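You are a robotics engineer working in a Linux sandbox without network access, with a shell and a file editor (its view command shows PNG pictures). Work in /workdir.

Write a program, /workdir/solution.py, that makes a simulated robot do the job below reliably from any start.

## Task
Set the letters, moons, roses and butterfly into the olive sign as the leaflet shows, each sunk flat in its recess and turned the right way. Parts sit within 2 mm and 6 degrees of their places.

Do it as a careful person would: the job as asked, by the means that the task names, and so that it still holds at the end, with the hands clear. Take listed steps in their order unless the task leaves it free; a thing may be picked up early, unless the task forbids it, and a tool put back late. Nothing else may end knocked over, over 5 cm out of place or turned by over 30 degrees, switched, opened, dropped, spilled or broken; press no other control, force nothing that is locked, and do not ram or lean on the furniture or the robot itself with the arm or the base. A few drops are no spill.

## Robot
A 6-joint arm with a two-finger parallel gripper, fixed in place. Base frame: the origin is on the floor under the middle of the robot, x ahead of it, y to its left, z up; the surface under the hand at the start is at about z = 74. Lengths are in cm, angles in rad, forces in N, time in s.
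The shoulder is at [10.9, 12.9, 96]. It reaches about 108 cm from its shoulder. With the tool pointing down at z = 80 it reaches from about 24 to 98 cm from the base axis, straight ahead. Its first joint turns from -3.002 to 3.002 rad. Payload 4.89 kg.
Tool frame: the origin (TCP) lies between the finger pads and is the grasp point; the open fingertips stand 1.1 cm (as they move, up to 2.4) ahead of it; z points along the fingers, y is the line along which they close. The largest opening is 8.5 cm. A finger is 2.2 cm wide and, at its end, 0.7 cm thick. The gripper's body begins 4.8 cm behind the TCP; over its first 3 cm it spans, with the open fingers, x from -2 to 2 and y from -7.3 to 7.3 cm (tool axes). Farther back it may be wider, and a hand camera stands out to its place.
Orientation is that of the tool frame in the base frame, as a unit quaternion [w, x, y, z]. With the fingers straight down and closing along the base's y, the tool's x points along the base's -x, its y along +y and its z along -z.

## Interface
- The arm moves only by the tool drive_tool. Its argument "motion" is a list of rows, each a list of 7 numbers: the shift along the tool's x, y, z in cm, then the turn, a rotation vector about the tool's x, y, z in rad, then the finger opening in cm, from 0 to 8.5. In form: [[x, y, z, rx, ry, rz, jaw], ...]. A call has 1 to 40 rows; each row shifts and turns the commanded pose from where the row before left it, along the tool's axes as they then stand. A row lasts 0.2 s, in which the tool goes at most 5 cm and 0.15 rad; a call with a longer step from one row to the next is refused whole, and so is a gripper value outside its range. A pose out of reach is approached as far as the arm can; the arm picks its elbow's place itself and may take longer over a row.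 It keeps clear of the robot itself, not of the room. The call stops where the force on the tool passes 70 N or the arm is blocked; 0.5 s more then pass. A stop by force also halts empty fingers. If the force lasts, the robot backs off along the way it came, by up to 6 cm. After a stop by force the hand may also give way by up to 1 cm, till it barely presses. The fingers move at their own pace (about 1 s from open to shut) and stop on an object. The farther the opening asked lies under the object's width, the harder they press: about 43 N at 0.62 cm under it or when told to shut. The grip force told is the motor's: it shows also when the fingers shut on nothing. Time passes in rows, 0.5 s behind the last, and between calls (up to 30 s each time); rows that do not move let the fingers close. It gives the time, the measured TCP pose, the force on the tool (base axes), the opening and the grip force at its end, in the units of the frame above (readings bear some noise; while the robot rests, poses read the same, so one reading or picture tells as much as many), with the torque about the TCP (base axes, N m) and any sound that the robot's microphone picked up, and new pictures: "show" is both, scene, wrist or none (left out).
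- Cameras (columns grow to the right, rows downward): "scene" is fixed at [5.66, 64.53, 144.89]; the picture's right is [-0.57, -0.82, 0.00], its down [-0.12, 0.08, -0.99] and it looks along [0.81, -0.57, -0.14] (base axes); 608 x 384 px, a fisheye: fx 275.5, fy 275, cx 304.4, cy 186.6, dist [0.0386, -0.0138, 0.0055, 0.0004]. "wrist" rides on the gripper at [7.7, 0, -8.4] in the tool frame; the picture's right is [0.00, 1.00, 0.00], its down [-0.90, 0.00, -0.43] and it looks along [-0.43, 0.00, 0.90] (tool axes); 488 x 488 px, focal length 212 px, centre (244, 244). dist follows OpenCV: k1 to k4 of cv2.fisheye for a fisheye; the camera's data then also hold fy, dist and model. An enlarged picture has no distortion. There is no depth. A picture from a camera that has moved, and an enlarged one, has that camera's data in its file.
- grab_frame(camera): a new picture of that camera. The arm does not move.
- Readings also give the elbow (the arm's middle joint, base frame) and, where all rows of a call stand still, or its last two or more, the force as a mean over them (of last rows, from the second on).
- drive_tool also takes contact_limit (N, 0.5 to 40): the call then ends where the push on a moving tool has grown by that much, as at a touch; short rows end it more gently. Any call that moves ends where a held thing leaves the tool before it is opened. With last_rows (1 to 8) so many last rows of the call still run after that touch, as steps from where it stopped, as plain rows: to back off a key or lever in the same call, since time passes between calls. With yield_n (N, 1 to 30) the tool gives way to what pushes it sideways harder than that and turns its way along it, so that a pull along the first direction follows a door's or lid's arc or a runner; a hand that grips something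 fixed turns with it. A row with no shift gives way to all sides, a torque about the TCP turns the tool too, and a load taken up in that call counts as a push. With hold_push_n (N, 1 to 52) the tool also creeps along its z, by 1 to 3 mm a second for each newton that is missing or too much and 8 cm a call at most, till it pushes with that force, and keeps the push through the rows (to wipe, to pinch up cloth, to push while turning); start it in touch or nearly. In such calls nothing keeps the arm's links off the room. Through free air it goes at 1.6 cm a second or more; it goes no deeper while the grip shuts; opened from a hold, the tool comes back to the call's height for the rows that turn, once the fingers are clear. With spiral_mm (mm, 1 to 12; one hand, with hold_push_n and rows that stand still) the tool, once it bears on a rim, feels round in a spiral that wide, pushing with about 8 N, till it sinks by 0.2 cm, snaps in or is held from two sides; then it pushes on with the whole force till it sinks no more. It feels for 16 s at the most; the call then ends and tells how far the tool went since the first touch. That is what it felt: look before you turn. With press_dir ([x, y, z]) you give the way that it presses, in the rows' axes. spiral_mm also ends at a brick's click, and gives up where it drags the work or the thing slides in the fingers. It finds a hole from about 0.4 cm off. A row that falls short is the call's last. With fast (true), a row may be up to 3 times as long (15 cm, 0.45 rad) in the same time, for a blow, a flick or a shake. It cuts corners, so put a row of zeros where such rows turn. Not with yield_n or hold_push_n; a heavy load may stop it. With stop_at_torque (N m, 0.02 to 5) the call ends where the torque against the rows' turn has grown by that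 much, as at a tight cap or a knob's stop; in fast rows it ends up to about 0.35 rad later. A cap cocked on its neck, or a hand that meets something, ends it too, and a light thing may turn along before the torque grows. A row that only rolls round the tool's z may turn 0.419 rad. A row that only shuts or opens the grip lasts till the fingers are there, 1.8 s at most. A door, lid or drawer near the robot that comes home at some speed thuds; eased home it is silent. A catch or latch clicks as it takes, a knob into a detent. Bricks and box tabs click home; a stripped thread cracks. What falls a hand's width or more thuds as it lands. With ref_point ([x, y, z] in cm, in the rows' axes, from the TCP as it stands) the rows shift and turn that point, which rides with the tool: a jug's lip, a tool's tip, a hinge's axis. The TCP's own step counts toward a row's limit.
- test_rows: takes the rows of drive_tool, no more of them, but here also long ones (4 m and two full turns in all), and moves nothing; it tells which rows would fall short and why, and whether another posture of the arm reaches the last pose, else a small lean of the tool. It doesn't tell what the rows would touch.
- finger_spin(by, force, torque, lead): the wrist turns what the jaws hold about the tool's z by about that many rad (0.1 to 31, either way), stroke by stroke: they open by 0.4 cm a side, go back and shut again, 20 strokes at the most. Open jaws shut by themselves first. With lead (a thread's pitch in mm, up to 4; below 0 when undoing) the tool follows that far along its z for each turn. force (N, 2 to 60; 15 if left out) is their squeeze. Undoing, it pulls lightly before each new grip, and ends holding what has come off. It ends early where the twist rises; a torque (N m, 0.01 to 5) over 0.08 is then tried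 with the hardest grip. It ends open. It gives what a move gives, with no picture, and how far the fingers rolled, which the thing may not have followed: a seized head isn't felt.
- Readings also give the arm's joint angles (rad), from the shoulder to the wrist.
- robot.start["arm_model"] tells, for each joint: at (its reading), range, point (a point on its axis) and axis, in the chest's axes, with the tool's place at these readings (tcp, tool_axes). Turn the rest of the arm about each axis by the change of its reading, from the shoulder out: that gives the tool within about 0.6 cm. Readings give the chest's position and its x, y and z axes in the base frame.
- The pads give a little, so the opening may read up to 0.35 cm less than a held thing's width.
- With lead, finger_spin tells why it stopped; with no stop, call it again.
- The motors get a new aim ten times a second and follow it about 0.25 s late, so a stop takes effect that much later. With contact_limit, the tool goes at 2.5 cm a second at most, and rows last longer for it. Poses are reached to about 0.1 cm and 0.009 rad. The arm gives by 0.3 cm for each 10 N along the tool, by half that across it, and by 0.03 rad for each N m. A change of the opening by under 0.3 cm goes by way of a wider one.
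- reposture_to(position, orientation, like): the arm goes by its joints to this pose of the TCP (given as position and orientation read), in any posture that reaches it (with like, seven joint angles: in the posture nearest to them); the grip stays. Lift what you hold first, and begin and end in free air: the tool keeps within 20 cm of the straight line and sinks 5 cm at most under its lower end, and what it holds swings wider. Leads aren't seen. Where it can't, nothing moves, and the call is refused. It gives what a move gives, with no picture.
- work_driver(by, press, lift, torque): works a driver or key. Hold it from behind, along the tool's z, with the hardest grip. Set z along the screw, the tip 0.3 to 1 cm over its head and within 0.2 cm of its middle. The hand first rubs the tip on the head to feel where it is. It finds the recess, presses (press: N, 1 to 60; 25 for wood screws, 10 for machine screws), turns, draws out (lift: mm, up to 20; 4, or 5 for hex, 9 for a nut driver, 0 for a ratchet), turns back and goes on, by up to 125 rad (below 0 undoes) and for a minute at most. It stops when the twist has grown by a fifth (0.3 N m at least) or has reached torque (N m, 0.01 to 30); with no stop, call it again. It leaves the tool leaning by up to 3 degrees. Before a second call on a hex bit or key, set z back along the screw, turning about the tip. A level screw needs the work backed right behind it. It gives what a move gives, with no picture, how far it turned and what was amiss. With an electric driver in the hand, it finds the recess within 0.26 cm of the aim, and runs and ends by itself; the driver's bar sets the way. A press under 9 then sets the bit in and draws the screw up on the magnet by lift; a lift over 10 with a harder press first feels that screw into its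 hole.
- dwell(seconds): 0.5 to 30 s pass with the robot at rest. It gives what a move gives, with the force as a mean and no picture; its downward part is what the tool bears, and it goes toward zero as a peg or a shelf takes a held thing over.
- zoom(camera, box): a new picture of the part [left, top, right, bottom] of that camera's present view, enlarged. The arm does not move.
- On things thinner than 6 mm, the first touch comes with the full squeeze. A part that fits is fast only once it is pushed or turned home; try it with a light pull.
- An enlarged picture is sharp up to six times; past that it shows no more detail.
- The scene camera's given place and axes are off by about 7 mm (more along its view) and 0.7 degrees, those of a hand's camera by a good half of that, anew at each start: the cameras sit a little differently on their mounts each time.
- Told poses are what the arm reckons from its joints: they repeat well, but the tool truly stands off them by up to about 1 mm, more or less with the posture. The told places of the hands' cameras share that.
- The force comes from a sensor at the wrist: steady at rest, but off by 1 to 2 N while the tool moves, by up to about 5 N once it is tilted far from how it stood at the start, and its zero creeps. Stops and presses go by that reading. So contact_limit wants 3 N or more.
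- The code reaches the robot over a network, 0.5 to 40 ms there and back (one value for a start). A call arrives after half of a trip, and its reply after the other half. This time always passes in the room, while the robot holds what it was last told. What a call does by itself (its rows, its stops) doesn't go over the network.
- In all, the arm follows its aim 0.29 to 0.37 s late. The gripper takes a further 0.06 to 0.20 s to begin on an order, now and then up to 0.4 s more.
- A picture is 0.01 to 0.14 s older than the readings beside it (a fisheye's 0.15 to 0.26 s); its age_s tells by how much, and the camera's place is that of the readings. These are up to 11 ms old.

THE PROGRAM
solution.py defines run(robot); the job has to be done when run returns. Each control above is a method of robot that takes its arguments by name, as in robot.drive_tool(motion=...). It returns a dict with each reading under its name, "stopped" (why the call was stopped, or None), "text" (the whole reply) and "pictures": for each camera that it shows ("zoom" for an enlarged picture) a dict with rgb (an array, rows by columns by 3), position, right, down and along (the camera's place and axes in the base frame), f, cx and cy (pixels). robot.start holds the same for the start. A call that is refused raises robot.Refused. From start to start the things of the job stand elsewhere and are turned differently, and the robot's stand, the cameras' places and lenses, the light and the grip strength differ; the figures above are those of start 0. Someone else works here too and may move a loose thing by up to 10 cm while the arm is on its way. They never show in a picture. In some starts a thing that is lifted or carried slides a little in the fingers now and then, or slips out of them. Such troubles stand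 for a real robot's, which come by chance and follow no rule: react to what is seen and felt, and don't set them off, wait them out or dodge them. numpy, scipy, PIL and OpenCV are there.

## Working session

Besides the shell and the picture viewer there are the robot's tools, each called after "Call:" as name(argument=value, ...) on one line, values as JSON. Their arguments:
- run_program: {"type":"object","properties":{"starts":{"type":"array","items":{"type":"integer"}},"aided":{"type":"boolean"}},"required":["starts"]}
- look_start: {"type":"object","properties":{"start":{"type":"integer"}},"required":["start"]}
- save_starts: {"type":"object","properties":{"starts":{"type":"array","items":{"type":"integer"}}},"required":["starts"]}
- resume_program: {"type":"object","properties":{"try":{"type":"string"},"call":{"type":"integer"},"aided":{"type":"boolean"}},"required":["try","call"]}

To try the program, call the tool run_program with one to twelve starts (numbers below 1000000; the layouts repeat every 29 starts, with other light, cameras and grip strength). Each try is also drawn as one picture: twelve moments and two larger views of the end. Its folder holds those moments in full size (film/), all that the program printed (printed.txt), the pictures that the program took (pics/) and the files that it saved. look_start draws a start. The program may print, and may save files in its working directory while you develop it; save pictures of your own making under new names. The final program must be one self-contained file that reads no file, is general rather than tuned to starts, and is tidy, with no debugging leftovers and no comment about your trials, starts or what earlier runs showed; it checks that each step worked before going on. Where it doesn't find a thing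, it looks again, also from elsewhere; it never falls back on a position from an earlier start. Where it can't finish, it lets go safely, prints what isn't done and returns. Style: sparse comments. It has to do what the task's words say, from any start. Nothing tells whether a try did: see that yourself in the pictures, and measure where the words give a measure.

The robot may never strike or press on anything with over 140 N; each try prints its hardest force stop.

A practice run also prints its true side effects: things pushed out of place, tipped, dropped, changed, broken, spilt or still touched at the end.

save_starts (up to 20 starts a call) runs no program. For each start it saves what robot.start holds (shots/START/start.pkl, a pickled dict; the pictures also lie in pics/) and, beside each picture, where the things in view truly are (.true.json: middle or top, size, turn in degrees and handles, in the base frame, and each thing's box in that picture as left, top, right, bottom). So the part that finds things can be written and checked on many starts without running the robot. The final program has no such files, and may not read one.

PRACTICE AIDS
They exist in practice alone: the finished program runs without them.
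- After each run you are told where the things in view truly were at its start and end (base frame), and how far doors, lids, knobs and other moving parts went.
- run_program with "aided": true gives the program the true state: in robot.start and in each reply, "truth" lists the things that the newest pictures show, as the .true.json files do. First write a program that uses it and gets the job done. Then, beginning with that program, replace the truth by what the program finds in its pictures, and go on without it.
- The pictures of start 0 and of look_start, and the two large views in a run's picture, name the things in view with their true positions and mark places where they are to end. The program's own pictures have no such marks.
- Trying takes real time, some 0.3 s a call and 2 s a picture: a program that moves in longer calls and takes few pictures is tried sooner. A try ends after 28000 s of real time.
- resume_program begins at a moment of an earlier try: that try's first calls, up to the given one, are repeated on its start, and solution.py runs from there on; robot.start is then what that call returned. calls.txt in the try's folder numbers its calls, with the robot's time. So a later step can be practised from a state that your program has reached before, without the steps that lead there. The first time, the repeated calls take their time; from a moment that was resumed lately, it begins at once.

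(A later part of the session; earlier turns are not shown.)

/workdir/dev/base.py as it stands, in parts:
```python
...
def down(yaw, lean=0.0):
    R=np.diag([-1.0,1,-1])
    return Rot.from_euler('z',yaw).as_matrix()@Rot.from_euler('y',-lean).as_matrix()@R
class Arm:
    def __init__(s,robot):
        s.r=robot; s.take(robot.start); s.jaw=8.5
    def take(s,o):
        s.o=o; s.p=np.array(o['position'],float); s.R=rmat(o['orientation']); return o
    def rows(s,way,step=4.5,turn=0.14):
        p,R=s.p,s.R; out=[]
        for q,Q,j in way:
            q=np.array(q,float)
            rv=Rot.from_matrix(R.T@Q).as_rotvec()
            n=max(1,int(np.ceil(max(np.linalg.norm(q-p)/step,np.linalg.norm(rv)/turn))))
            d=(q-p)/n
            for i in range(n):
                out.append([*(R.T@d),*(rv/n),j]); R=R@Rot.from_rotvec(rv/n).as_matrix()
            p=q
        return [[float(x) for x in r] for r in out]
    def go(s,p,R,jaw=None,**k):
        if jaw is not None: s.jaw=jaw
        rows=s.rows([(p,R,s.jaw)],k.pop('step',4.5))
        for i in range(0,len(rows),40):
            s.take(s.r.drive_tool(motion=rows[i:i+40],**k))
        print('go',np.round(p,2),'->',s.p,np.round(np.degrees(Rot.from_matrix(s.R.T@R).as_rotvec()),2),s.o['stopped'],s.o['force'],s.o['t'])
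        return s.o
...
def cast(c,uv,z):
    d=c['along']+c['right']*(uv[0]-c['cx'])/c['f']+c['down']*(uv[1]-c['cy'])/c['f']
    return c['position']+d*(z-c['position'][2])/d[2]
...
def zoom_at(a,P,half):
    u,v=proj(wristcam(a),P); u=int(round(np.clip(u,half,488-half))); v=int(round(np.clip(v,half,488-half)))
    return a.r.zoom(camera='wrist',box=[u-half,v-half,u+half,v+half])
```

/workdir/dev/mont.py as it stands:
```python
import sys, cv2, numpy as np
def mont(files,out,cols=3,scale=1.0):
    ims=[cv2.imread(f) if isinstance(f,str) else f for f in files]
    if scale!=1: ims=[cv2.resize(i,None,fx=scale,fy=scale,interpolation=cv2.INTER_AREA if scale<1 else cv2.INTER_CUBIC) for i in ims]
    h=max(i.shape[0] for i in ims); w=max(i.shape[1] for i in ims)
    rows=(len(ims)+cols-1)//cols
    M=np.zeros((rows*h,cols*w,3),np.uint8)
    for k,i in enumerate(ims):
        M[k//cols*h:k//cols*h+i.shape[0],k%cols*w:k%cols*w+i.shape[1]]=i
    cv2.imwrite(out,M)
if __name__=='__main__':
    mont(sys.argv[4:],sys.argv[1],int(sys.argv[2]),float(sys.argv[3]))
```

```bash
cd /workdir; python3 - <<'E'
s=open('dev/base.py').read()
s=s.replace("s.r=robot; s.take(robot.start); s.jaw=8.5","s.r=robot; s.take(robot.start); s.jaw=8.5; s.cp=s.p; s.cR=s.R")
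s=s.replace("p,R=s.p,s.R; out=[]","p,R=s.cp,s.cR; out=[]")
s=s.replace("""        rows=s.rows([(p,R,s.jaw)],k.pop('step',4.5))
""","""        rows=s.rows([(p,R,s.jaw)],k.pop('step',4.5))+[[0,0,0,0,0,0,s.jaw]]*k.pop('rest',2)
        p=np.array(p,float); d=p-s.cp
""")
s=s.replace("""        print('go',np.round(p,2),'->',s.p,np.round(np.degrees(Rot.from_matrix(s.R.T@R).as_rotvec()),2),s.o['stopped'],s.o['force'],s.o['t'])""",
"""        print('go',np.round(p,2),'err',np.round(s.p-p,2),np.round(np.degrees(Rot.from_matrix(s.R@R.T).as_rotvec()),2),(s.o['stopped'] or '')[:30],s.o['force'],s.o['finger_gap'],s.o['gripper_force'],s.o['t'],s.o.get('sound',''))
        s.cp,s.cR=p,R
        if s.o['stopped'] and np.linalg.norm(d)>0:
            d/=np.linalg.norm(d); s.cp=p+d*((s.p-p)@d)""")
open('dev/base.py','w').write(s)
E
cat dev/base.py > solution.py; cat >> solution.py <<'E'
def run(robot):
    a=Arm(robot)
    R=down(0)
    a.go([70,5,85],R); a.go([70,5,85],R,rest=5); a.go([70,5,82],R); 
    p=np.array([70,5,82.])
    for d in ([.03,0,0],[.03,0,0],[.03,0,0],[-.03,0,0],[-.03,0,0],[-.03,0,0],[0,.05,0],[0,.05,0],[0,-.05,0],[0,-.05,0],[0,0,-.5],[0,0,-.5],[0,0,.5]):
        p=p+d; a.go(p,R)
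    for t in (.005,.01,.015,.01,.005,0): a.go(p,down(t))
    a.go([70,13,82],R,0)
    a.go([70.1,13.5,79.2],R,0); a.go([70.1,13.5,77.5],R,step=.1,contact_limit=4)
    a.go([70.1,13.5,79.2],R,0); a.go([67.6,13.5,79.2],R,0); a.go([67.6,13.5,77.5],R,step=.1,contact_limit=4)
    a.go([67.6,13.5,82],R,0)
    for name,xy,yaw,tgt in (('E',(67.3,-3.7),-161,(9.75,5)),('O',(80,-11.5),-31,(-5.85,-5)),('I',(78.1,30.3),-58,(5.85,5))):
        G=down(np.radians(yaw+90))
        a.go([*xy,82],G,4.2); zoom_at(a,[*xy,76],45)
        a.go([*xy,77.95],G,step=1.5); a.go([*xy,77.95],G,0,rest=4); zoom_at(a,[*xy,76],45)
        a.go([*xy,82],G,step=1.5); 
        x,y=67.625+tgt[1],13.575-tgt[0]
        a.go([x,y,82],R); a.go([x,y,79.4],R,step=1.5); zoom_at(a,[x,y,76.6],60)
        a.go([x,y,78.2],R,step=.1,contact_limit=5); print(a.o['text']); zoom_at(a,[x,y,76.6],60)
        a.take(robot.drive_tool(motion=[[0,0,0,0,0,0,0]]*5,hold_push_n=12,spiral_mm=2)); print(a.o['text']); zoom_at(a,[x,y,76.6],60)
        a.cp=a.p
        a.go(a.p,R,3.4,rest=3); a.go([x,y,83],R,step=1.5); z=zoom_at(a,[x,y,76.6],60)
        print([t for t in z['truth'] if abs(t['centre'][0]-x)<2 and abs(t['centre'][1]-y)<2])
E
```

```text
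(no output)
```

Call:
run_program(starts=[0], aided=true)

```text
start 0: the program ran to its end; ended at 155 s after 77 calls; force stops 0; side effects: none; picture: runs/006_start0/film.png
truly, at the start (base frame, cm): letter f tile middle [50.1, -13.6, 74.6], turned -13.0 degrees; letter a tile middle [78.0, -17.5, 75.7], turned 108.0 degrees; letter e tile middle [62.9, 40.8, 75.7], turned 176.0 degrees; letter r tile middle [51.0, 41.3, 74.6], turned 82.0 degrees; letter i tile middle [78.1, 30.3, 75.7], turned -58.0 degrees; letter e tile middle [67.3, -3.7, 75.7], turned -161.0 degrees; letter t tile middle [66.8, -20.3, 75.3], turned -179.0 degrees; letter o tile middle [80.0, -11.5, 75.7], turned -31.0 degrees; letter n tile middle [99.8, 40.4, 74.6], turned -60.0 degrees; letter i tile middle [86.0, 37.5, 75.7], turned 16.0 degrees; letter c tile middle [91.3, 48.2, 74.6], turned -3.0 degrees; letter s tile middle [56.9, 35.4, 75.7], turned 87.0 degrees; crescent moon middle [73.7, 37.6, 75.7], turned -94.0 degrees; half moon middle [53.4, 22.6, 75.2], turned 146.0 degrees; full moon middle [71.7, -13.1, 75.7], turned 157.0 degrees; half moon middle [68.5, 32.2, 75.7], turned 123.0 degrees
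truly, at the end (base frame, cm): letter f tile middle [50.1, -13.6, 74.6], turned -13.0 degrees; letter a tile middle [78.0, -17.5, 75.7], turned 108.0 degrees; letter e tile middle [62.9, 40.8, 75.7], turned 176.0 degrees; letter r tile middle [51.0, 41.3, 74.6], turned 82.0 degrees; letter i tile middle [83.4, 30.7, 75.7], turned -42.0 degrees; letter e tile middle [72.6, 3.7, 76.7], turned -91.0 degrees; letter o tile middle [62.7, 19.4, 76.7], turned -91.0 degrees; letter n tile middle [99.8, 40.4, 74.6], turned -60.0 degrees; letter i tile middle [86.0, 37.5, 75.7], turned 16.0 degrees; letter c tile middle [91.3, 48.2, 74.6], turned -3.0 degrees; letter s tile middle [56.9, 35.4, 75.7], turned 87.0 degrees; crescent moon middle [73.7, 37.6, 75.7], turned -94.0 degrees; half moon middle [53.4, 22.6, 75.2], turned 146.0 degrees; full moon middle [71.7, -13.1, 75.7], turned 157.0 degrees; half moon middle [68.5, 32.2, 75.7], turned 123.0 degrees; crescent moon middle [48.1, -0.2, 74.6], turned -44.0 degrees
 touch: [0.01, -0.03, -0.13]
chest position: [-0.02, 0.01, 96.0]
chest axes: [[1.0, 0.0, 0.0002], [0.0, 1.0, 0.0], [-0.0002, 0.0, 1.0]]
go [62.55 19.33 78.87] err [0.   0.   0.01] [ 0.    0.11 -0.34]  [0.3, 0.5, -0.4] 3.37 0.2 111.2 
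go [62.62 19.42 83.  ] err [-0.01  0.07 -0.36] [0.   0.11 0.11]  [-0.2, -0.1, -0.4] 3.37 0.1 112.9 
[{'name': 'letter o tile', 'centre': [62.7, 19.3, 76.7], 'size': [2.6, 3.0, 1.3], 'yaw': -91.0, 'tilt': 0, 'foot_top_z': [76.1, 77.4]}]
go [78.1 30.3 82. ] err [ 0.01  0.03 -0.35] [-0.06  0.22 -0.09]  [-0.1, -0.1, -0.3] 4.17 0.0 115.0 
go [78.1  30.3  77.95] err [ 0.05  0.04 -0.28] [-0.06  0.22 -0.09]  [0.2, 0.0, -0.2] 4.17 0.0 116.6 
go [78.1  30.3  77.95] err [ 0.05  0.04 -0.29] [-0.06  0.22 -0.09]  [0.2, 0.1, 0.0] 0.0 33.5 118.9 
go [78.1 30.3 82. ] err [ 0.    0.03 -0.31] [-0.14  0.08 -0.09]  [-0.2, 0.2, -0.6] 0.0 33.5 120.6 
go [72.62  7.72 82.  ] err [ 0.02  0.02 -0.32] [ 0.   -0.34  0.  ]  [0.0, 0.5, -0.3] 0.0 33.5 122.8 
go [72.62  7.72 79.4 ] err [-0.03  0.04 -0.28] [ 0.   -0.11  0.  ]  [0.0, 0.3, -0.3] 0.0 33.1 124.3 
go [72.62  7.72 78.2 ] err [0.   0.03 0.28] [ 0.   -0.11  0.  ] stopped in row 12: the force o [-0.1, 0.1, 0.1] 0.0 33.5 127.2 
t: 127.2
position: [72.63, 7.75, 78.48]
orientation: [0.001, 0.0, 1.0, 0.0]
force: [-0.1, 0.1, 0.1]
wrist_torque: [-0.04, -0.02, 0.01]
finger_gap: 0.0
gripper_force: 33.5
joint angles: [-0.086, 0.679, 0.0, 1.63, 2.311, 1.571, -0.086]
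elbow: [32.68, -1.61, 129.09]
joints allow a turn about the tool's z of: [3.142, -2.967]
chest position: [-0.0, 0.01, 96.0]
chest axes: [[1.0, 0.0, 0.0], [0.0, 1.0, 0.0], [0.0, 0.0, 1.0]]
stopped in row 12: the force on the tool changed by as much as was asked; the commanded pose now lies on the row's line, as far along as the tool got
t: 144.5
position: [72.61, 7.77, 78.47]
orientation: [0.0, 0.004, 1.0, -0.003]
force: [-3.4, -1.9, 8.4]
mean force: [-0.6, 0.27, 7.87]
wrist_torque: [0.02, 0.11, 0.06]
finger_gap: 0.0
gripper_force: 33.3
joint angles: [-0.082, 0.681, 0.0, 1.628, 2.309, 1.576, -0.075]
elbow: [32.7, -1.5, 129.0]
joints allow a turn about the tool's z of: [3.142, -2.967]
the tool went since the first touch: [-0.02, 0.02, 0.0]
chest position: [-0.02, -0.0, 96.0]
chest axes: [[1.0, 0.0, 0.0003], [0.0, 1.0, 0.0001], [-0.0003, -0.0001, 1.0]]
go [72.61  7.77 78.47] err [ 0.01  0.   -0.01] [-0.23 -0.11  0.  ]  [0.5, 0.1, -0.2] 3.55 0.0 152.1 
go [72.62  7.72 83.  ] err [ 0.03  0.12 -0.31] [-0.23 -0.11  0.  ]  [-0.4, 0.5, 0.2] 3.4 0.0 154.8 
[]
```

```bash
cd /workdir; grep -vE "^(joint|elbow|chest|wrist_t|orient|gripper_f|finger_g|t:)" runs/006_start0/printed.txt | cut -c1-190 | head -75; python3 dev/mont.py dev/m1.png 4 0.8 $(ls runs/006_start0/pics/*zoom.png | head -13)
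```

```text
go [70.  5. 85.] err [-0.01  0.05  0.  ] [0.   0.   0.11]  [-0.4, 0.0, 0.0] 8.52 0.0 2.5 
go [70.  5. 85.] err [-0.01  0.05  0.01] [0.   0.   0.11]  [-0.4, 0.0, -0.3] 8.52 0.1 4.3 
go [70.  5. 82.] err [0.06 0.02 0.03] [0.   0.   0.11]  [0.3, 0.4, 0.2] 8.52 0.0 5.6 
go [70.03  5.   82.  ] err [0.02 0.02 0.04] [0.   0.   0.11]  [-0.1, 0.3, 0.0] 8.52 0.1 6.9 
go [70.06  5.   82.  ] err [-0.01  0.02  0.04] [0.   0.   0.11]  [-0.2, 0.0, 0.1] 8.52 0.1 8.2 
go [70.09  5.   82.  ] err [ 0.05 -0.06  0.03] [0.   0.   0.11]  [0.1, 0.2, 0.1] 8.52 0.1 9.4 
go [70.06  5.   82.  ] err [ 0.08 -0.06  0.03] [0.   0.   0.11]  [-0.1, 0.0, -0.3] 8.52 0.1 10.7 
go [70.03  5.   82.  ] err [0.01 0.02 0.02] [0.   0.   0.11]  [0.2, -0.5, -0.5] 8.52 0.0 11.9 
go [70.  5. 82.] err [0.04 0.02 0.02] [0.   0.   0.11]  [0.1, 0.3, -0.3] 8.52 0.0 13.2 
go [70.    5.05 82.  ] err [ 0.04 -0.03  0.02] [0.   0.   0.11]  [-0.3, -0.1, -0.4] 8.52 0.1 14.5 
go [70.   5.1 82. ] err [0.02 0.01 0.03] [0.   0.   0.11]  [0.4, -0.1, -0.1] 8.52 0.0 15.7 
go [70.    5.05 82.  ] err [0.02 0.05 0.03] [0.   0.   0.11]  [0.0, -0.1, -0.3] 8.52 0.0 17.0 
go [70.  5. 82.] err [ 0.04 -0.04  0.02] [0.   0.   0.11]  [0.3, 0.0, -0.4] 8.52 0.0 18.3 
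go [70.   5.  81.5] err [ 0.05 -0.02 -0.01] [0.   0.   0.11]  [-0.2, 0.2, -0.5] 8.52 0.1 19.5 
go [70.  5. 81.] err [ 0.05 -0.03 -0.01] [0.   0.   0.11]  [0.1, -0.3, -0.1] 8.52 0.0 20.8 
go [70.   5.  81.5] err [ 0.05 -0.03  0.01] [0.   0.   0.11]  [0.1, -0.3, -0.6] 8.52 0.1 22.1 
go [70.   5.  81.5] err [ 0.05 -0.03  0.  ] [ 0.    0.   -0.17]  [0.2, -0.2, -0.3] 8.52 0.0 23.3 
go [70.   5.  81.5] err [ 0.05 -0.03  0.01] [ 0.  0. -0.]  [0.1, -0.1, -0.3] 8.52 0.1 24.6 
go [70.   5.  81.5] err [ 0.05 -0.03  0.01] [ 0.    0.   -0.29]  [-0.1, -0.3, -0.4] 8.52 0.0 25.9 
go [70.   5.  81.5] err [ 0.05 -0.03  0.01] [ 0.  0. -0.]  [-0.3, -0.1, -0.4] 8.52 0.0 27.1 
go [70.   5.  81.5] err [ 0.05 -0.03  0.01] [ 0.    0.   -0.17]  [0.3, -0.1, -0.1] 8.52 0.0 28.4 
go [70.   5.  81.5] err [ 0.05 -0.03  0.01] [0.   0.   0.11]  [0.3, 0.1, -0.2] 8.52 0.1 29.7 
go [70. 13. 82.] err [0.03 0.02 0.  ] [-0.34  0.    0.11]  [-0.2, -0.3, -0.1] 0.0 28.4 31.1 
go [70.1 13.5 79.2] err [ 0.03 -0.02 -0.01] [0.11 0.   0.  ]  [-0.4, -0.2, -0.1] 0.0 34.2 32.4 
go [70.1 13.5 77.5] err [ 0.03 -0.03  1.39] [0.11 0.   0.  ] stopped in row 7: the force on [0.6, -0.3, 0.7] 0.0 33.8 34.3 
go [70.1 13.5 79.2] err [ 0.04  0.   -0.03] [ 0.11 -0.11  0.  ]  [-0.1, -0.2, -0.5] 0.0 33.9 35.6 
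go [67.6 13.5 79.2] err [ 0.04 -0.01 -0.05] [ 0.11 -0.11  0.  ]  [0.6, 0.2, -0.6] 0.0 33.9 36.9 
go [67.6 13.5 77.5] err [ 0.09 -0.03  0.98] [0.11 0.   0.  ] stopped in row 12: the force o [0.2, -0.4, 0.0] 0.0 33.8 39.8 
go [67.6 13.5 82. ] err [ 0.02 -0.02 -0.05] [ 0.11 -0.11  0.  ]  [0.1, -0.1, -0.3] 0.0 34.1 41.0 
go [67.3 -3.7 82. ] err [ 0.01 -0.06 -0.06] [-0.03  0.16 -0.04]  [0.2, 0.4, -0.2] 4.17 0.0 43.9 
go [67.3  -3.7  77.95] err [-0.01 -0.03  0.04] [-0.03  0.16 -0.04]  [0.1, 0.0, -0.1] 4.17 0.1 45.6 
go [67.3  -3.7  77.95] err [-0.01 -0.03  0.05] [-0.03  0.16 -0.04]  [0.0, 0.2, 0.0] 2.6 42.4 47.8 
go [67.3 -3.7 82. ] err [ 0.01 -0.02 -0.02] [-0.03  0.16 -0.04]  [-0.1, 0.4, -0.5] 2.6 42.9 49.5 
go [72.62  3.82 82.  ] err [ 0.02 -0.05  0.  ] [ 0.11 -0.11 -0.11]  [0.0, -0.3, -0.6] 2.6 42.5 52.4 
go [72.62  3.82 79.4 ] err [ 0.05 -0.03  0.  ] [ 0.11 -0.11 -0.11]  [0.1, -0.1, 0.0] 2.6 43.2 53.9 
go [72.62  3.82 78.2 ] err [ 0.11 -0.    0.78] [ 0.11 -0.11 -0.11] stopped in row 9: the force on [0.6, -0.1, 0.7] 2.6 42.6 56.2 
position: [72.73, 3.82, 78.98]
force: [0.6, -0.1, 0.7]
stopped in row 9: the force on the tool changed by as much as was asked; the commanded pose now lies on the row's line, as far along as the tool got
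position: [72.68, 3.79, 78.97]
force: [2.6, 3.4, 6.1]
mean force: [-0.25, 0.01, 7.58]
the tool went since the first touch: [-0.05, -0.03, 0.0]
go [72.68  3.79 78.97] err [0.   0.   0.01] [ 0.   -0.23  0.92]  [-0.1, 0.3, 0.1] 3.37 0.1 76.0 
go [72.62  3.82 83.  ] err [-0.14 -0.12 -0.37] [ 0.   -0.23 -0.11]  [0.0, 0.3, -0.3] 3.37 0.0 77.6 
[{'name': 'letter e tile', 'centre': [72.6, 3.7, 76.7], 'size': [2.6, 3.0, 1.3], 'yaw': -89.0, 'tilt': 0, 'foot_top_z': [76.1, 77.4]}]
go [ 80.  -11.5  82. ] err [-0.09 -0.13 -0.28] [ 0.26  0.01 -0.08]  [0.1, 0.3, -0.5] 4.17 0.0 80.3 
go [ 80.   -11.5   77.95] err [-0.08 -0.14 -0.23] [ 0.16 -0.04 -0.18]  [0.0, 0.2, -0.1] 4.17 0.0 82.0 
go [ 80.   -11.5   77.95] err [-0.07 -0.14 -0.22] [ 0.21 -0.14 -0.08]  [0.1, 0.4, 2.6] 2.6 42.6 84.2 
go [ 80.  -11.5  82. ] err [-0.15 -0.11 -0.31] [ 0.26  0.01 -0.08]  [0.3, 0.1, -0.6] 2.6 43.1 85.9 
go [62.62 19.42 82.  ] err [-0.1  -0.14 -0.28] [ 0.    0.11 -0.11]  [0.2, 0.0, -0.3] 2.6 42.8 88.6 
go [62.62 19.42 79.4 ] err [-0.09 -0.13 -0.3 ] [ 0.    0.11 -0.11]  [0.5, 0.7, 0.1] 2.6 42.7 90.1 
go [62.62 19.42 78.2 ] err [-0.06 -0.05  0.81] [ 0.    0.11 -0.11] stopped in row 5: the force on [-0.3, 0.6, 0.4] 2.6 43.3 91.6 
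position: [62.56, 19.37, 79.01]
force: [-0.3, 0.6, 0.4]
stopped in row 5: the force on the tool changed by as much as was asked; the commanded pose now lies on the row's line, as far along as the tool got
position: [62.55, 19.33, 78.87]
force: [-1.4, 0.5, 7.2]
mean force: [-0.47, 0.56, 7.73]
the tool went since the first touch: [0.01, -0.03, -0.13]
go [62.55 19.33 78.87] err [0.   0.   0.01] [ 0.    0.11 -0.34]  [0.3, 0.5, -0.4] 3.37 0.2 111.2 
go [62.62 19.42 83.  ] err [-0.01  0.07 -0.36] [0.   0.11 0.11]  [-0.2, -0.1, -0.4] 3.37 0.1 112.9 
[{'name': 'letter o tile', 'centre': [62.7, 19.3, 76.7], 'size': [2.6, 3.0, 1.3], 'yaw': -91.0, 'tilt': 0, 'foot_top_z': [76.1, 77.4]}]
go [78.1 30.3 82. ] err [ 0.01  0.03 -0.35] [-0.06  0.22 -0.09]  [-0.1, -0.1, -0.3] 4.17 0.0 115.0 
go [78.1  30.3  77.95] err [ 0.05  0.04 -0.28] [-0.06  0.22 -0.09]  [0.2, 0.0, -0.2] 4.17 0.0 116.6 
go [78.1  30.3  77.95] err [ 0.05  0.04 -0.29] [-0.06  0.22 -0.09]  [0.2, 0.1, 0.0] 0.0 33.5 118.9 
go [78.1 30.3 82. ] err [ 0.    0.03 -0.31] [-0.14  0.08 -0.09]  [-0.2, 0.2, -0.6] 0.0 33.5 120.6 
go [72.62  7.72 82.  ] err [ 0.02  0.02 -0.32] [ 0.   -0.34  0.  ]  [0.0, 0.5, -0.3] 0.0 33.5 122.8 
go [72.62  7.72 79.4 ] err [-0.03  0.04 -0.28] [ 0.   -0.11  0.  ]  [0.0, 0.3, -0.3] 0.0 33.1 124.3 
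go [72.62  7.72 78.2 ] err [0.   0.03 0.28] [ 0.   -0.11  0.  ] stopped in row 12: the force o [-0.1, 0.1, 0.1] 0.0 33.5 127.2 
position: [72.63, 7.75, 78.48]
force: [-0.1, 0.1, 0.1]
stopped in row 12: the force on the tool changed by as much as was asked; the commanded pose now lies on the row's line, as far along as the tool got
position: [72.61, 7.77, 78.47]
force: [-3.4, -1.9, 8.4]
```

View /workdir/dev/m1.png

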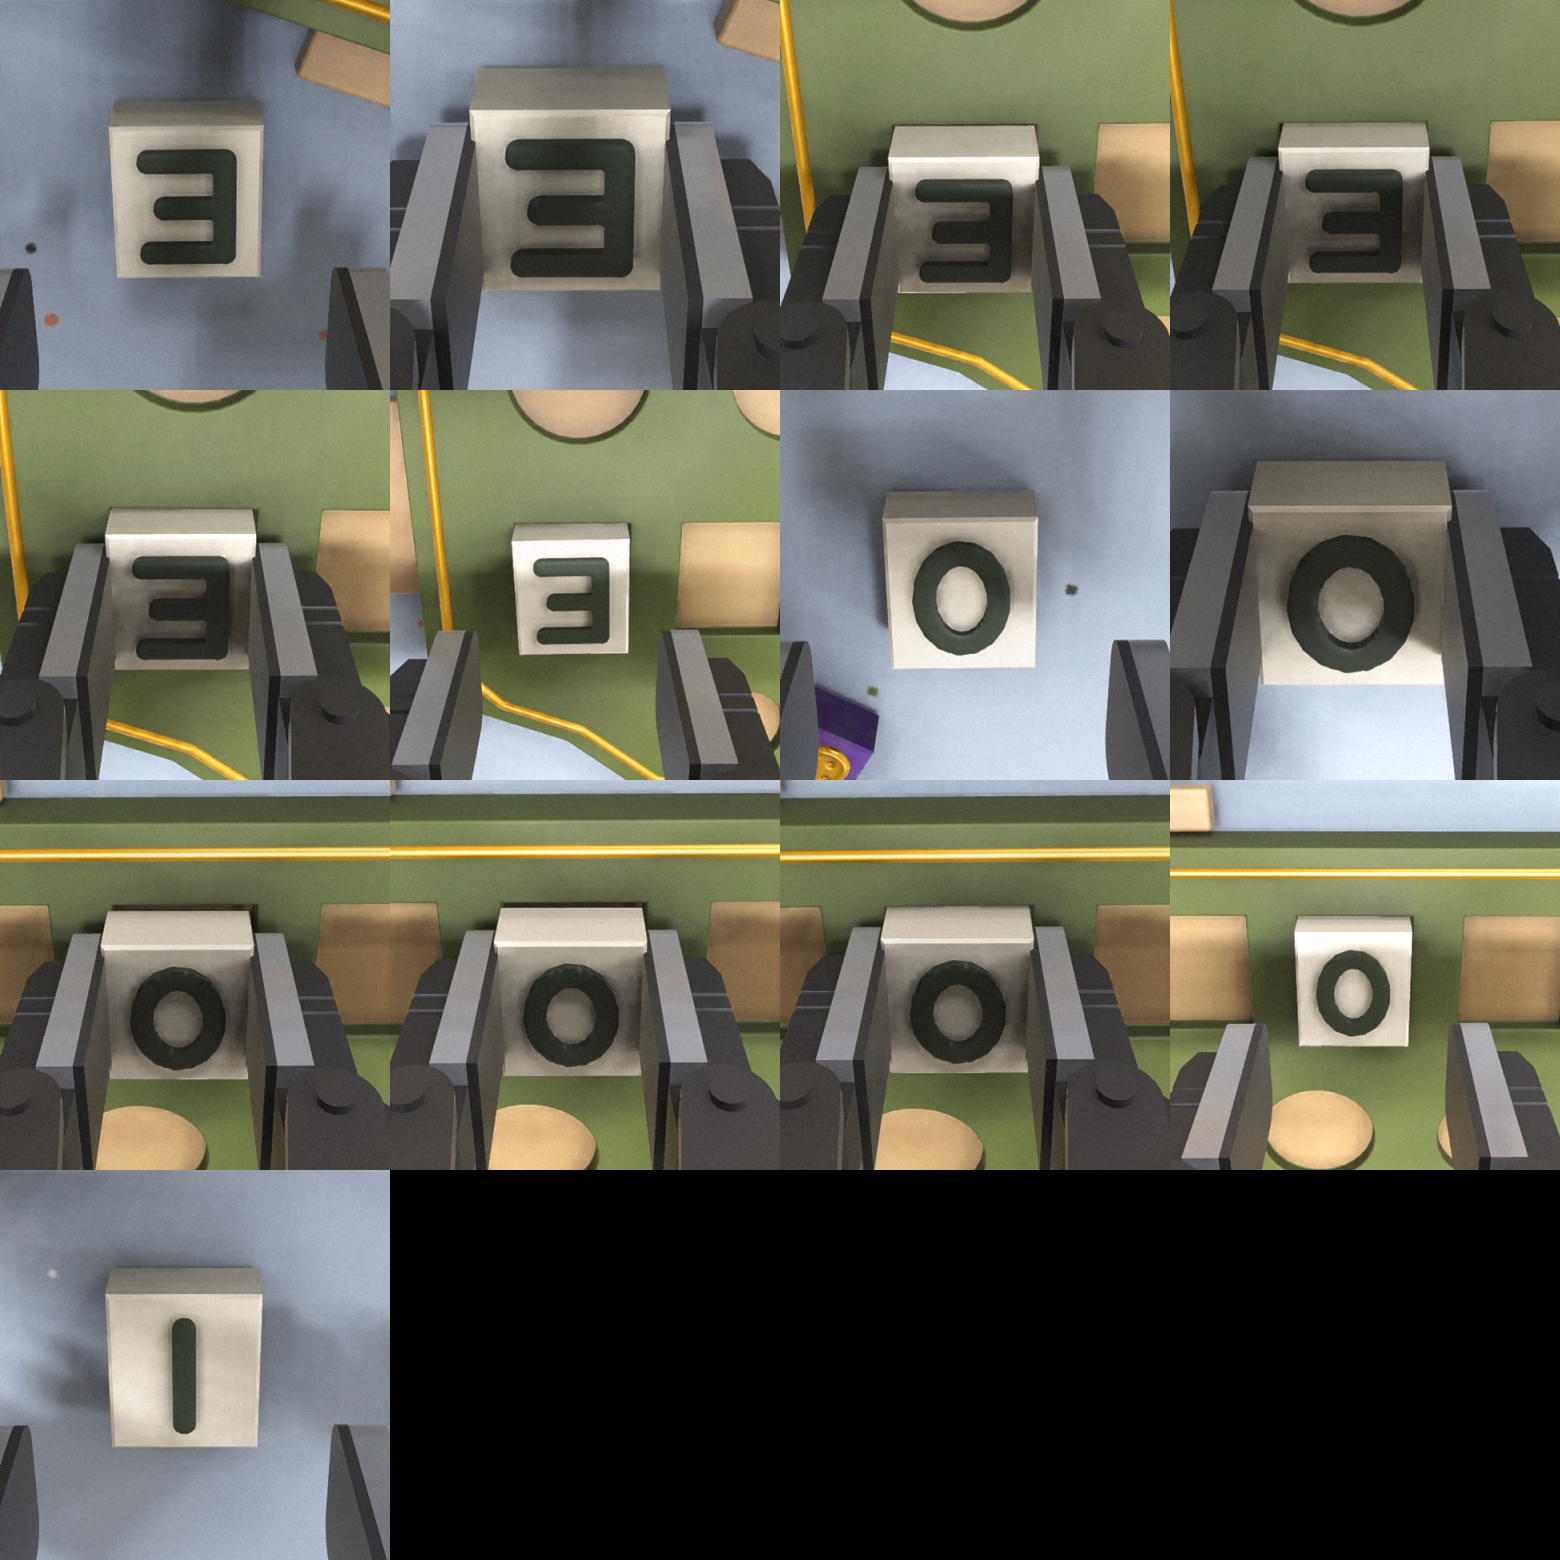

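```bash
cd /workdir
python3 - <<'E'
s=open('/workdir/dev/base.py').read()
s=s.replace("""            d/=np.linalg.norm(d); s.cp=p+d*((s.p-p)@d)""","""            d/=np.linalg.norm(d); s.cp=p+d*((s.p-p)@d)
        elif np.linalg.norm(s.p-p)>0.13 and np.linalg.norm(s.o['force'])<2: s.cp=s.p""")
s=s.replace("        print('go'","        if s.loud: print('go'").replace("class Arm:\n","class Arm:\n    loud=True\n")
open('/workdir/dev/base.py','w').write(s)
E
cat dev/base.py > solution.py; cat >> solution.py <<'E'
def run(robot):
    a=Arm(robot); a.loud=False
    R=down(0)
    for name,xy,yaw,tgt in (('E',(67.3,-3.7),-161,(9.75,5)),('M',(71.7,-13.1),-90,(0,0))):
        G=down(np.radians(yaw+90))
        a.go([*xy,82],G,4.2); a.go([*xy,77.95],G,step=1.5); a.go([*xy,77.95],G,0,rest=4)
        off=a.p[2]-75.1; print(name,'grasp',a.p,a.o['finger_gap'])
        a.go([*xy,82],G,step=1.5)
        x,y=67.625+tgt[1],13.575-tgt[0]
        a.go([x,y,82],R)
        T=[(d,0,0) for d in (-.3,-.2,-.12,-.06,0,.06,.12,.2,.3)]+[(0,d,0) for d in (-.3,-.2,-.12,-.06,.06,.12,.2,.3)]
        if name=='E': T+=[(0,0,t) for t in (-6,-3,3,6)]
        for dx,dy,t in T:
            Q=down(np.radians(t))
            a.go([x+dx,y+dy,76.8+off],Q); p0=a.p
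            a.go([x+dx,y+dy,75.6+off],Q,step=.1,contact_limit=5,rest=0)
            print(name,(dx,dy,t),'above',np.round(p0[:2]-[x,y],2),'end',np.round(a.p-[x,y,76.1+off],2),a.o['force'],a.o.get('sound'))
            a.go([x+dx,y+dy,76.8+off],Q,rest=0)
        a.go([x,y,76.8+off],R); a.go([x,y,75.6+off],R,step=.1,contact_limit=5,rest=0)
        zoom_at(a,[x,y,76.6],60)
        a.go(a.cp,R,3.8,rest=3); a.go([x,y,83],R,step=1.5); z=zoom_at(a,[x,y,76.6],60)
        print([t for t in z['truth'] if abs(t['centre'][0]-x)<2 and abs(t['centre'][1]-y)<2])
    a.go([75,13.575,83],R,8.5); zoom_at(a,[67.6,8.7,76.5],41); zoom_at(a,[62.6,11.6,76.5],41); zoom_at(a,[72.6,15.5,76.5],41)
    # roses from several sides
    for c in ((41.6,4.3),):
        pass
    w=robot.start['pictures']['wrist']
    for uv in ((290,101),(384,143)):
        p=cast(w,uv,75.2)
        for yaw in (0,2.1,-2.1):
            G=down(yaw); a.go([*(p[:2]-G[:2,0]*7.7),90],G) if yaw else None; a.go([*(p[:2]-G[:2,0]*7.7),79.5],G); z=zoom_at(a,p,41); a.go([*(p[:2]-G[:2,0]*7.7),90],G)
            print([t for t in z['truth'] if 'rose' in t['name']])
            if yaw>2: a.go([*p[:2],90],down(0))
        a.go([*p[:2],90],down(0))
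    a.go([70,5,95],down(0)); a.go([86,3,88],down(0,0.5))
    robot.grab_frame(camera='wrist')
    zoom_at(a,[95,3,84],60);zoom_at(a,[95,1,84],41);zoom_at(a,[95,5,84],41)
E
```

```text
(no output)
```

Call:
run_program(starts=[0], aided=true)

```text
start 0: the program ran to its end; ended at 264 s after 172 calls; force stops 0; side effects: none; picture: runs/007_start0/film.png
truly, at the start (base frame, cm): letter f tile middle [50.1, -13.6, 74.6], turned -13.0 degrees; letter a tile middle [78.0, -17.5, 75.7], turned 108.0 degrees; letter e tile middle [62.9, 40.8, 75.7], turned 176.0 degrees; letter r tile middle [51.0, 41.3, 74.6], turned 82.0 degrees; letter i tile middle [78.1, 30.3, 75.7], turned -58.0 degrees; letter e tile middle [67.3, -3.7, 75.7], turned -161.0 degrees; letter t tile middle [66.8, -20.3, 75.3], turned -179.0 degrees; letter o tile middle [80.0, -11.5, 75.7], turned -31.0 degrees; letter n tile middle [99.8, 40.4, 74.6], turned -60.0 degrees; letter i tile middle [86.0, 37.5, 75.7], turned 16.0 degrees; letter c tile middle [91.3, 48.2, 74.6], turned -3.0 degrees; letter s tile middle [56.9, 35.4, 75.7], turned 87.0 degrees; crescent moon middle [73.7, 37.6, 75.7], turned -94.0 degrees; half moon middle [53.4, 22.6, 75.2], turned 146.0 degrees; full moon middle [71.7, -13.1, 75.7], turned 157.0 degrees; half moon middle [68.5, 32.2, 75.7], turned 123.0 degrees
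truly, at the end (base frame, cm): letter f tile middle [50.1, -13.6, 74.6], turned -13.0 degrees; letter a tile middle [78.0, -17.5, 75.7], turned 108.0 degrees; letter e tile middle [62.9, 40.8, 75.7], turned 176.0 degrees; letter r tile middle [51.0, 41.3, 74.6], turned 82.0 degrees; letter i tile middle [78.1, 30.3, 75.7], turned -58.0 degrees; letter e tile middle [72.6, 3.8, 76.7], turned -90.0 degrees; letter o tile middle [80.0, -11.5, 75.7], turned -31.0 degrees; letter n tile middle [99.8, 40.4, 74.6], turned -60.0 degrees; letter i tile middle [86.0, 37.5, 75.7], turned 16.0 degrees; letter c tile middle [91.3, 48.2, 74.6], turned -3.0 degrees; letter s tile middle [56.9, 35.4, 75.7], turned 87.0 degrees; crescent moon middle [73.7, 37.6, 75.7], turned -94.0 degrees; half moon middle [53.4, 22.6, 75.2], turned 146.0 degrees; full moon middle [67.6, 13.6, 76.7], turned 157.0 degrees; half moon middle [68.5, 32.2, 75.7], turned 123.0 degrees; crescent moon middle [48.1, -0.2, 74.6], turned -44.0 degrees
 end [ 0.03 -0.21  0.4 ] [-0.1, 0.2, 0.4] None
E (0, -0.12, 0) above [ 0.02 -0.22] end [ 0.03 -0.1   0.24] [0.5, 0.4, -0.7] None
E (0, -0.06, 0) above [ 0.02 -0.14] end [ 0.03 -0.05 -0.01] [0.1, -0.2, 0.1] None
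E (0, 0.06, 0) above [-0.    0.05] end [-0.   -0.    0.26] [0.0, -0.3, -0.6] None
E (0, 0.12, 0) above [0.   0.13] end [0.03 0.13 0.39] [0.1, 0.3, 0.3] None
E (0, 0.2, 0) above [0.03 0.12] end [0.02 0.14 0.39] [0.2, -0.3, -0.3] None
E (0, 0.3, 0) above [-0.    0.28] end [0.   0.26 0.38] [0.1, 0.2, 0.2] None
E (0, 0, -6) above [ 0.   -0.06] end [ 0.05 -0.03  0.36] [0.5, 0.2, 0.4] None
E (0, 0, -3) above [ 0.03 -0.03] end [ 0.06 -0.03  0.32] [0.1, -0.3, 0.5] None
E (0, 0, 3) above [ 0.02 -0.04] end [ 0.06 -0.05  0.32] [0.2, 0.2, 0.5] None
E (0, 0, 6) above [-0.03 -0.01] end [-0.   -0.    0.38] [0.2, 0.2, 0.1] None
[{'name': 'letter e tile', 'centre': [72.6, 3.8, 76.7], 'size': [2.6, 3.0, 1.3], 'yaw': -90.0, 'tilt': 0, 'foot_top_z': [76.1, 77.4]}]
M grasp [ 71.75 -13.13  77.97] 2.99
M (-0.3, 0, 0) above [-0.25 -0.01] end [-0.28  0.01  0.39] [0.2, 0.2, -0.2] None
M (-0.2, 0, 0) above [-0.19  0.04] end [-0.14 -0.01  0.37] [0.3, 0.3, -0.1] None
M (-0.12, 0, 0) above [-0.17  0.01] end [-0.16  0.02  0.38] [-0.1, 0.4, 0.3] None
M (-0.06, 0, 0) above [-0.11 -0.04] end [-0.   -0.02  0.  ] [1.1, -0.4, 0.7] None
M (0, 0, 0) above [ 0.   -0.02] end [ 0.03 -0.   -0.01] [0.3, -0.2, 0.2] None
M (0.06, 0, 0) above [0.02 0.02] end [ 0.03 -0.01  0.  ] [-0.3, 0.1, 0.3] None
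M (0.12, 0, 0) above [0.12 0.03] end [0.11 0.01 0.32] [-0.5, -0.1, 0.5] None
M (0.2, 0, 0) above [ 0.19 -0.  ] end [ 0.19 -0.04  0.4 ] [0.3, 0.5, 0.4] None
M (0.3, 0, 0) above [ 0.31 -0.  ] end [0.28 0.01 0.39] [0.3, 0.1, 0.4] None
M (0, -0.3, 0) above [-0.03 -0.29] end [-0.02 -0.26  0.39] [-0.1, -0.3, 0.2] None
M (0, -0.2, 0) above [ 0.05 -0.18] end [ 0.06 -0.18  0.39] [0.3, 0.1, 0.4] None
M (0, -0.12, 0) above [-0.06 -0.12] end [-0.02 -0.05  0.26] [0.0, 1.1, -0.5] None
M (0, -0.06, 0) above [-0.03 -0.05] end [-0.   -0.04 -0.01] [-0.1, 0.3, 0.7] None
M (0, 0.06, 0) above [0.03 0.07] end [0.03 0.03 0.24] [0.0, -0.1, -0.2] None
M (0, 0.12, 0) above [-0.    0.16] end [0.03 0.1  0.31] [0.1, -1.2, -0.2] None
M (0, 0.2, 0) above [-0.02  0.21] end [0.   0.21 0.4 ] [0.3, 0.1, 0.4] None
M (0, 0.3, 0) above [0.06 0.29] end [0.05 0.32 0.38] [-0.4, 0.2, 0.5] None
[{'name': 'full moon', 'centre': [67.6, 13.6, 76.7], 'size': [3.0, 3.0, 1.3], 'yaw': 157.0, 'tilt': 0, 'foot_top_z': [76.1, 77.4]}]
[]
[]
[]
[]
[]
[]
```

```bash
cd /workdir; R=$(ls -d runs/*start0 | tail -1); cut -c1-220 $R/printed.txt; python3 dev/mont.py dev/m1.png 4 0.8 $(ls $R/pics/*.png | tail -n +3| tail -16)
```

```text
E grasp [67.31 -3.7  77.97] 2.6
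E (-0.3, 0, 0) above [-0.31  0.01] end [-0.27 -0.01  0.4 ] [-0.2, 0.0, 0.3] None
E (-0.2, 0, 0) above [-0.22 -0.06] end [-0.2  -0.07  0.39] [0.2, 0.0, 0.4] None
E (-0.12, 0, 0) above [-0.14  0.03] end [-0.09  0.02  0.39] [0.0, 0.0, 0.5] None
E (-0.06, 0, 0) above [-0.11  0.01] end [ 0.03 -0.02  0.33] [1.0, 0.0, 0.0] None
E (0, 0, 0) above [ 0.   -0.06] end [ 0.08 -0.    0.  ] [0.3, -0.3, 0.3] None
E (0.06, 0, 0) above [ 0.   -0.04] end [ 0.06 -0.02 -0.02] [0.1, -0.1, -0.1] None
E (0.12, 0, 0) above [ 0.06 -0.02] end [ 0.14 -0.05  0.3 ] [-0.8, 0.0, 0.4] None
E (0.2, 0, 0) above [0.19 0.03] end [0.17 0.03 0.34] [-0.3, 0.1, 0.1] None
E (0.3, 0, 0) above [ 0.25 -0.03] end [ 0.27 -0.03  0.4 ] [0.0, 0.0, -0.1] None
E (0, -0.3, 0) above [ 0.03 -0.35] end [ 0.03 -0.38  0.4 ] [0.3, 0.2, 0.0] None
E (0, -0.2, 0) above [ 0.  -0.2] end [ 0.03 -0.21  0.4 ] [-0.1, 0.2, 0.4] None
E (0, -0.12, 0) above [ 0.02 -0.22] end [ 0.03 -0.1   0.24] [0.5, 0.4, -0.7] None
E (0, -0.06, 0) above [ 0.02 -0.14] end [ 0.03 -0.05 -0.01] [0.1, -0.2, 0.1] None
E (0, 0.06, 0) above [-0.    0.05] end [-0.   -0.    0.26] [0.0, -0.3, -0.6] None
E (0, 0.12, 0) above [0.   0.13] end [0.03 0.13 0.39] [0.1, 0.3, 0.3] None
E (0, 0.2, 0) above [0.03 0.12] end [0.02 0.14 0.39] [0.2, -0.3, -0.3] None
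E (0, 0.3, 0) above [-0.    0.28] end [0.   0.26 0.38] [0.1, 0.2, 0.2] None
E (0, 0, -6) above [ 0.   -0.06] end [ 0.05 -0.03  0.36] [0.5, 0.2, 0.4] None
E (0, 0, -3) above [ 0.03 -0.03] end [ 0.06 -0.03  0.32] [0.1, -0.3, 0.5] None
E (0, 0, 3) above [ 0.02 -0.04] end [ 0.06 -0.05  0.32] [0.2, 0.2, 0.5] None
E (0, 0, 6) above [-0.03 -0.01] end [-0.   -0.    0.38] [0.2, 0.2, 0.1] None
[{'name': 'letter e tile', 'centre': [72.6, 3.8, 76.7], 'size': [2.6, 3.0, 1.3], 'yaw': -90.0, 'tilt': 0, 'foot_top_z': [76.1, 77.4]}]
M grasp [ 71.75 -13.13  77.97] 2.99
M (-0.3, 0, 0) above [-0.25 -0.01] end [-0.28  0.01  0.39] [0.2, 0.2, -0.2] None
M (-0.2, 0, 0) above [-0.19  0.04] end [-0.14 -0.01  0.37] [0.3, 0.3, -0.1] None
M (-0.12, 0, 0) above [-0.17  0.01] end [-0.16  0.02  0.38] [-0.1, 0.4, 0.3] None
M (-0.06, 0, 0) above [-0.11 -0.04] end [-0.   -0.02  0.  ] [1.1, -0.4, 0.7] None
M (0, 0, 0) above [ 0.   -0.02] end [ 0.03 -0.   -0.01] [0.3, -0.2, 0.2] None
M (0.06, 0, 0) above [0.02 0.02] end [ 0.03 -0.01  0.  ] [-0.3, 0.1, 0.3] None
M (0.12, 0, 0) above [0.12 0.03] end [0.11 0.01 0.32] [-0.5, -0.1, 0.5] None
M (0.2, 0, 0) above [ 0.19 -0.  ] end [ 0.19 -0.04  0.4 ] [0.3, 0.5, 0.4] None
M (0.3, 0, 0) above [ 0.31 -0.  ] end [0.28 0.01 0.39] [0.3, 0.1, 0.4] None
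M (0, -0.3, 0) above [-0.03 -0.29] end [-0.02 -0.26  0.39] [-0.1, -0.3, 0.2] None
M (0, -0.2, 0) above [ 0.05 -0.18] end [ 0.06 -0.18  0.39] [0.3, 0.1, 0.4] None
M (0, -0.12, 0) above [-0.06 -0.12] end [-0.02 -0.05  0.26] [0.0, 1.1, -0.5] None
M (0, -0.06, 0) above [-0.03 -0.05] end [-0.   -0.04 -0.01] [-0.1, 0.3, 0.7] None
M (0, 0.06, 0) above [0.03 0.07] end [0.03 0.03 0.24] [0.0, -0.1, -0.2] None
M (0, 0.12, 0) above [-0.    0.16] end [0.03 0.1  0.31] [0.1, -1.2, -0.2] None
M (0, 0.2, 0) above [-0.02  0.21] end [0.   0.21 0.4 ] [0.3, 0.1, 0.4] None
M (0, 0.3, 0) above [0.06 0.29] end [0.05 0.32 0.38] [-0.4, 0.2, 0.5] None
[{'name': 'full moon', 'centre': [67.6, 13.6, 76.7], 'size': [3.0, 3.0, 1.3], 'yaw': 157.0, 'tilt': 0, 'foot_top_z': [76.1, 77.4]}]
[]
[]
[]
[]
[]
[]
```

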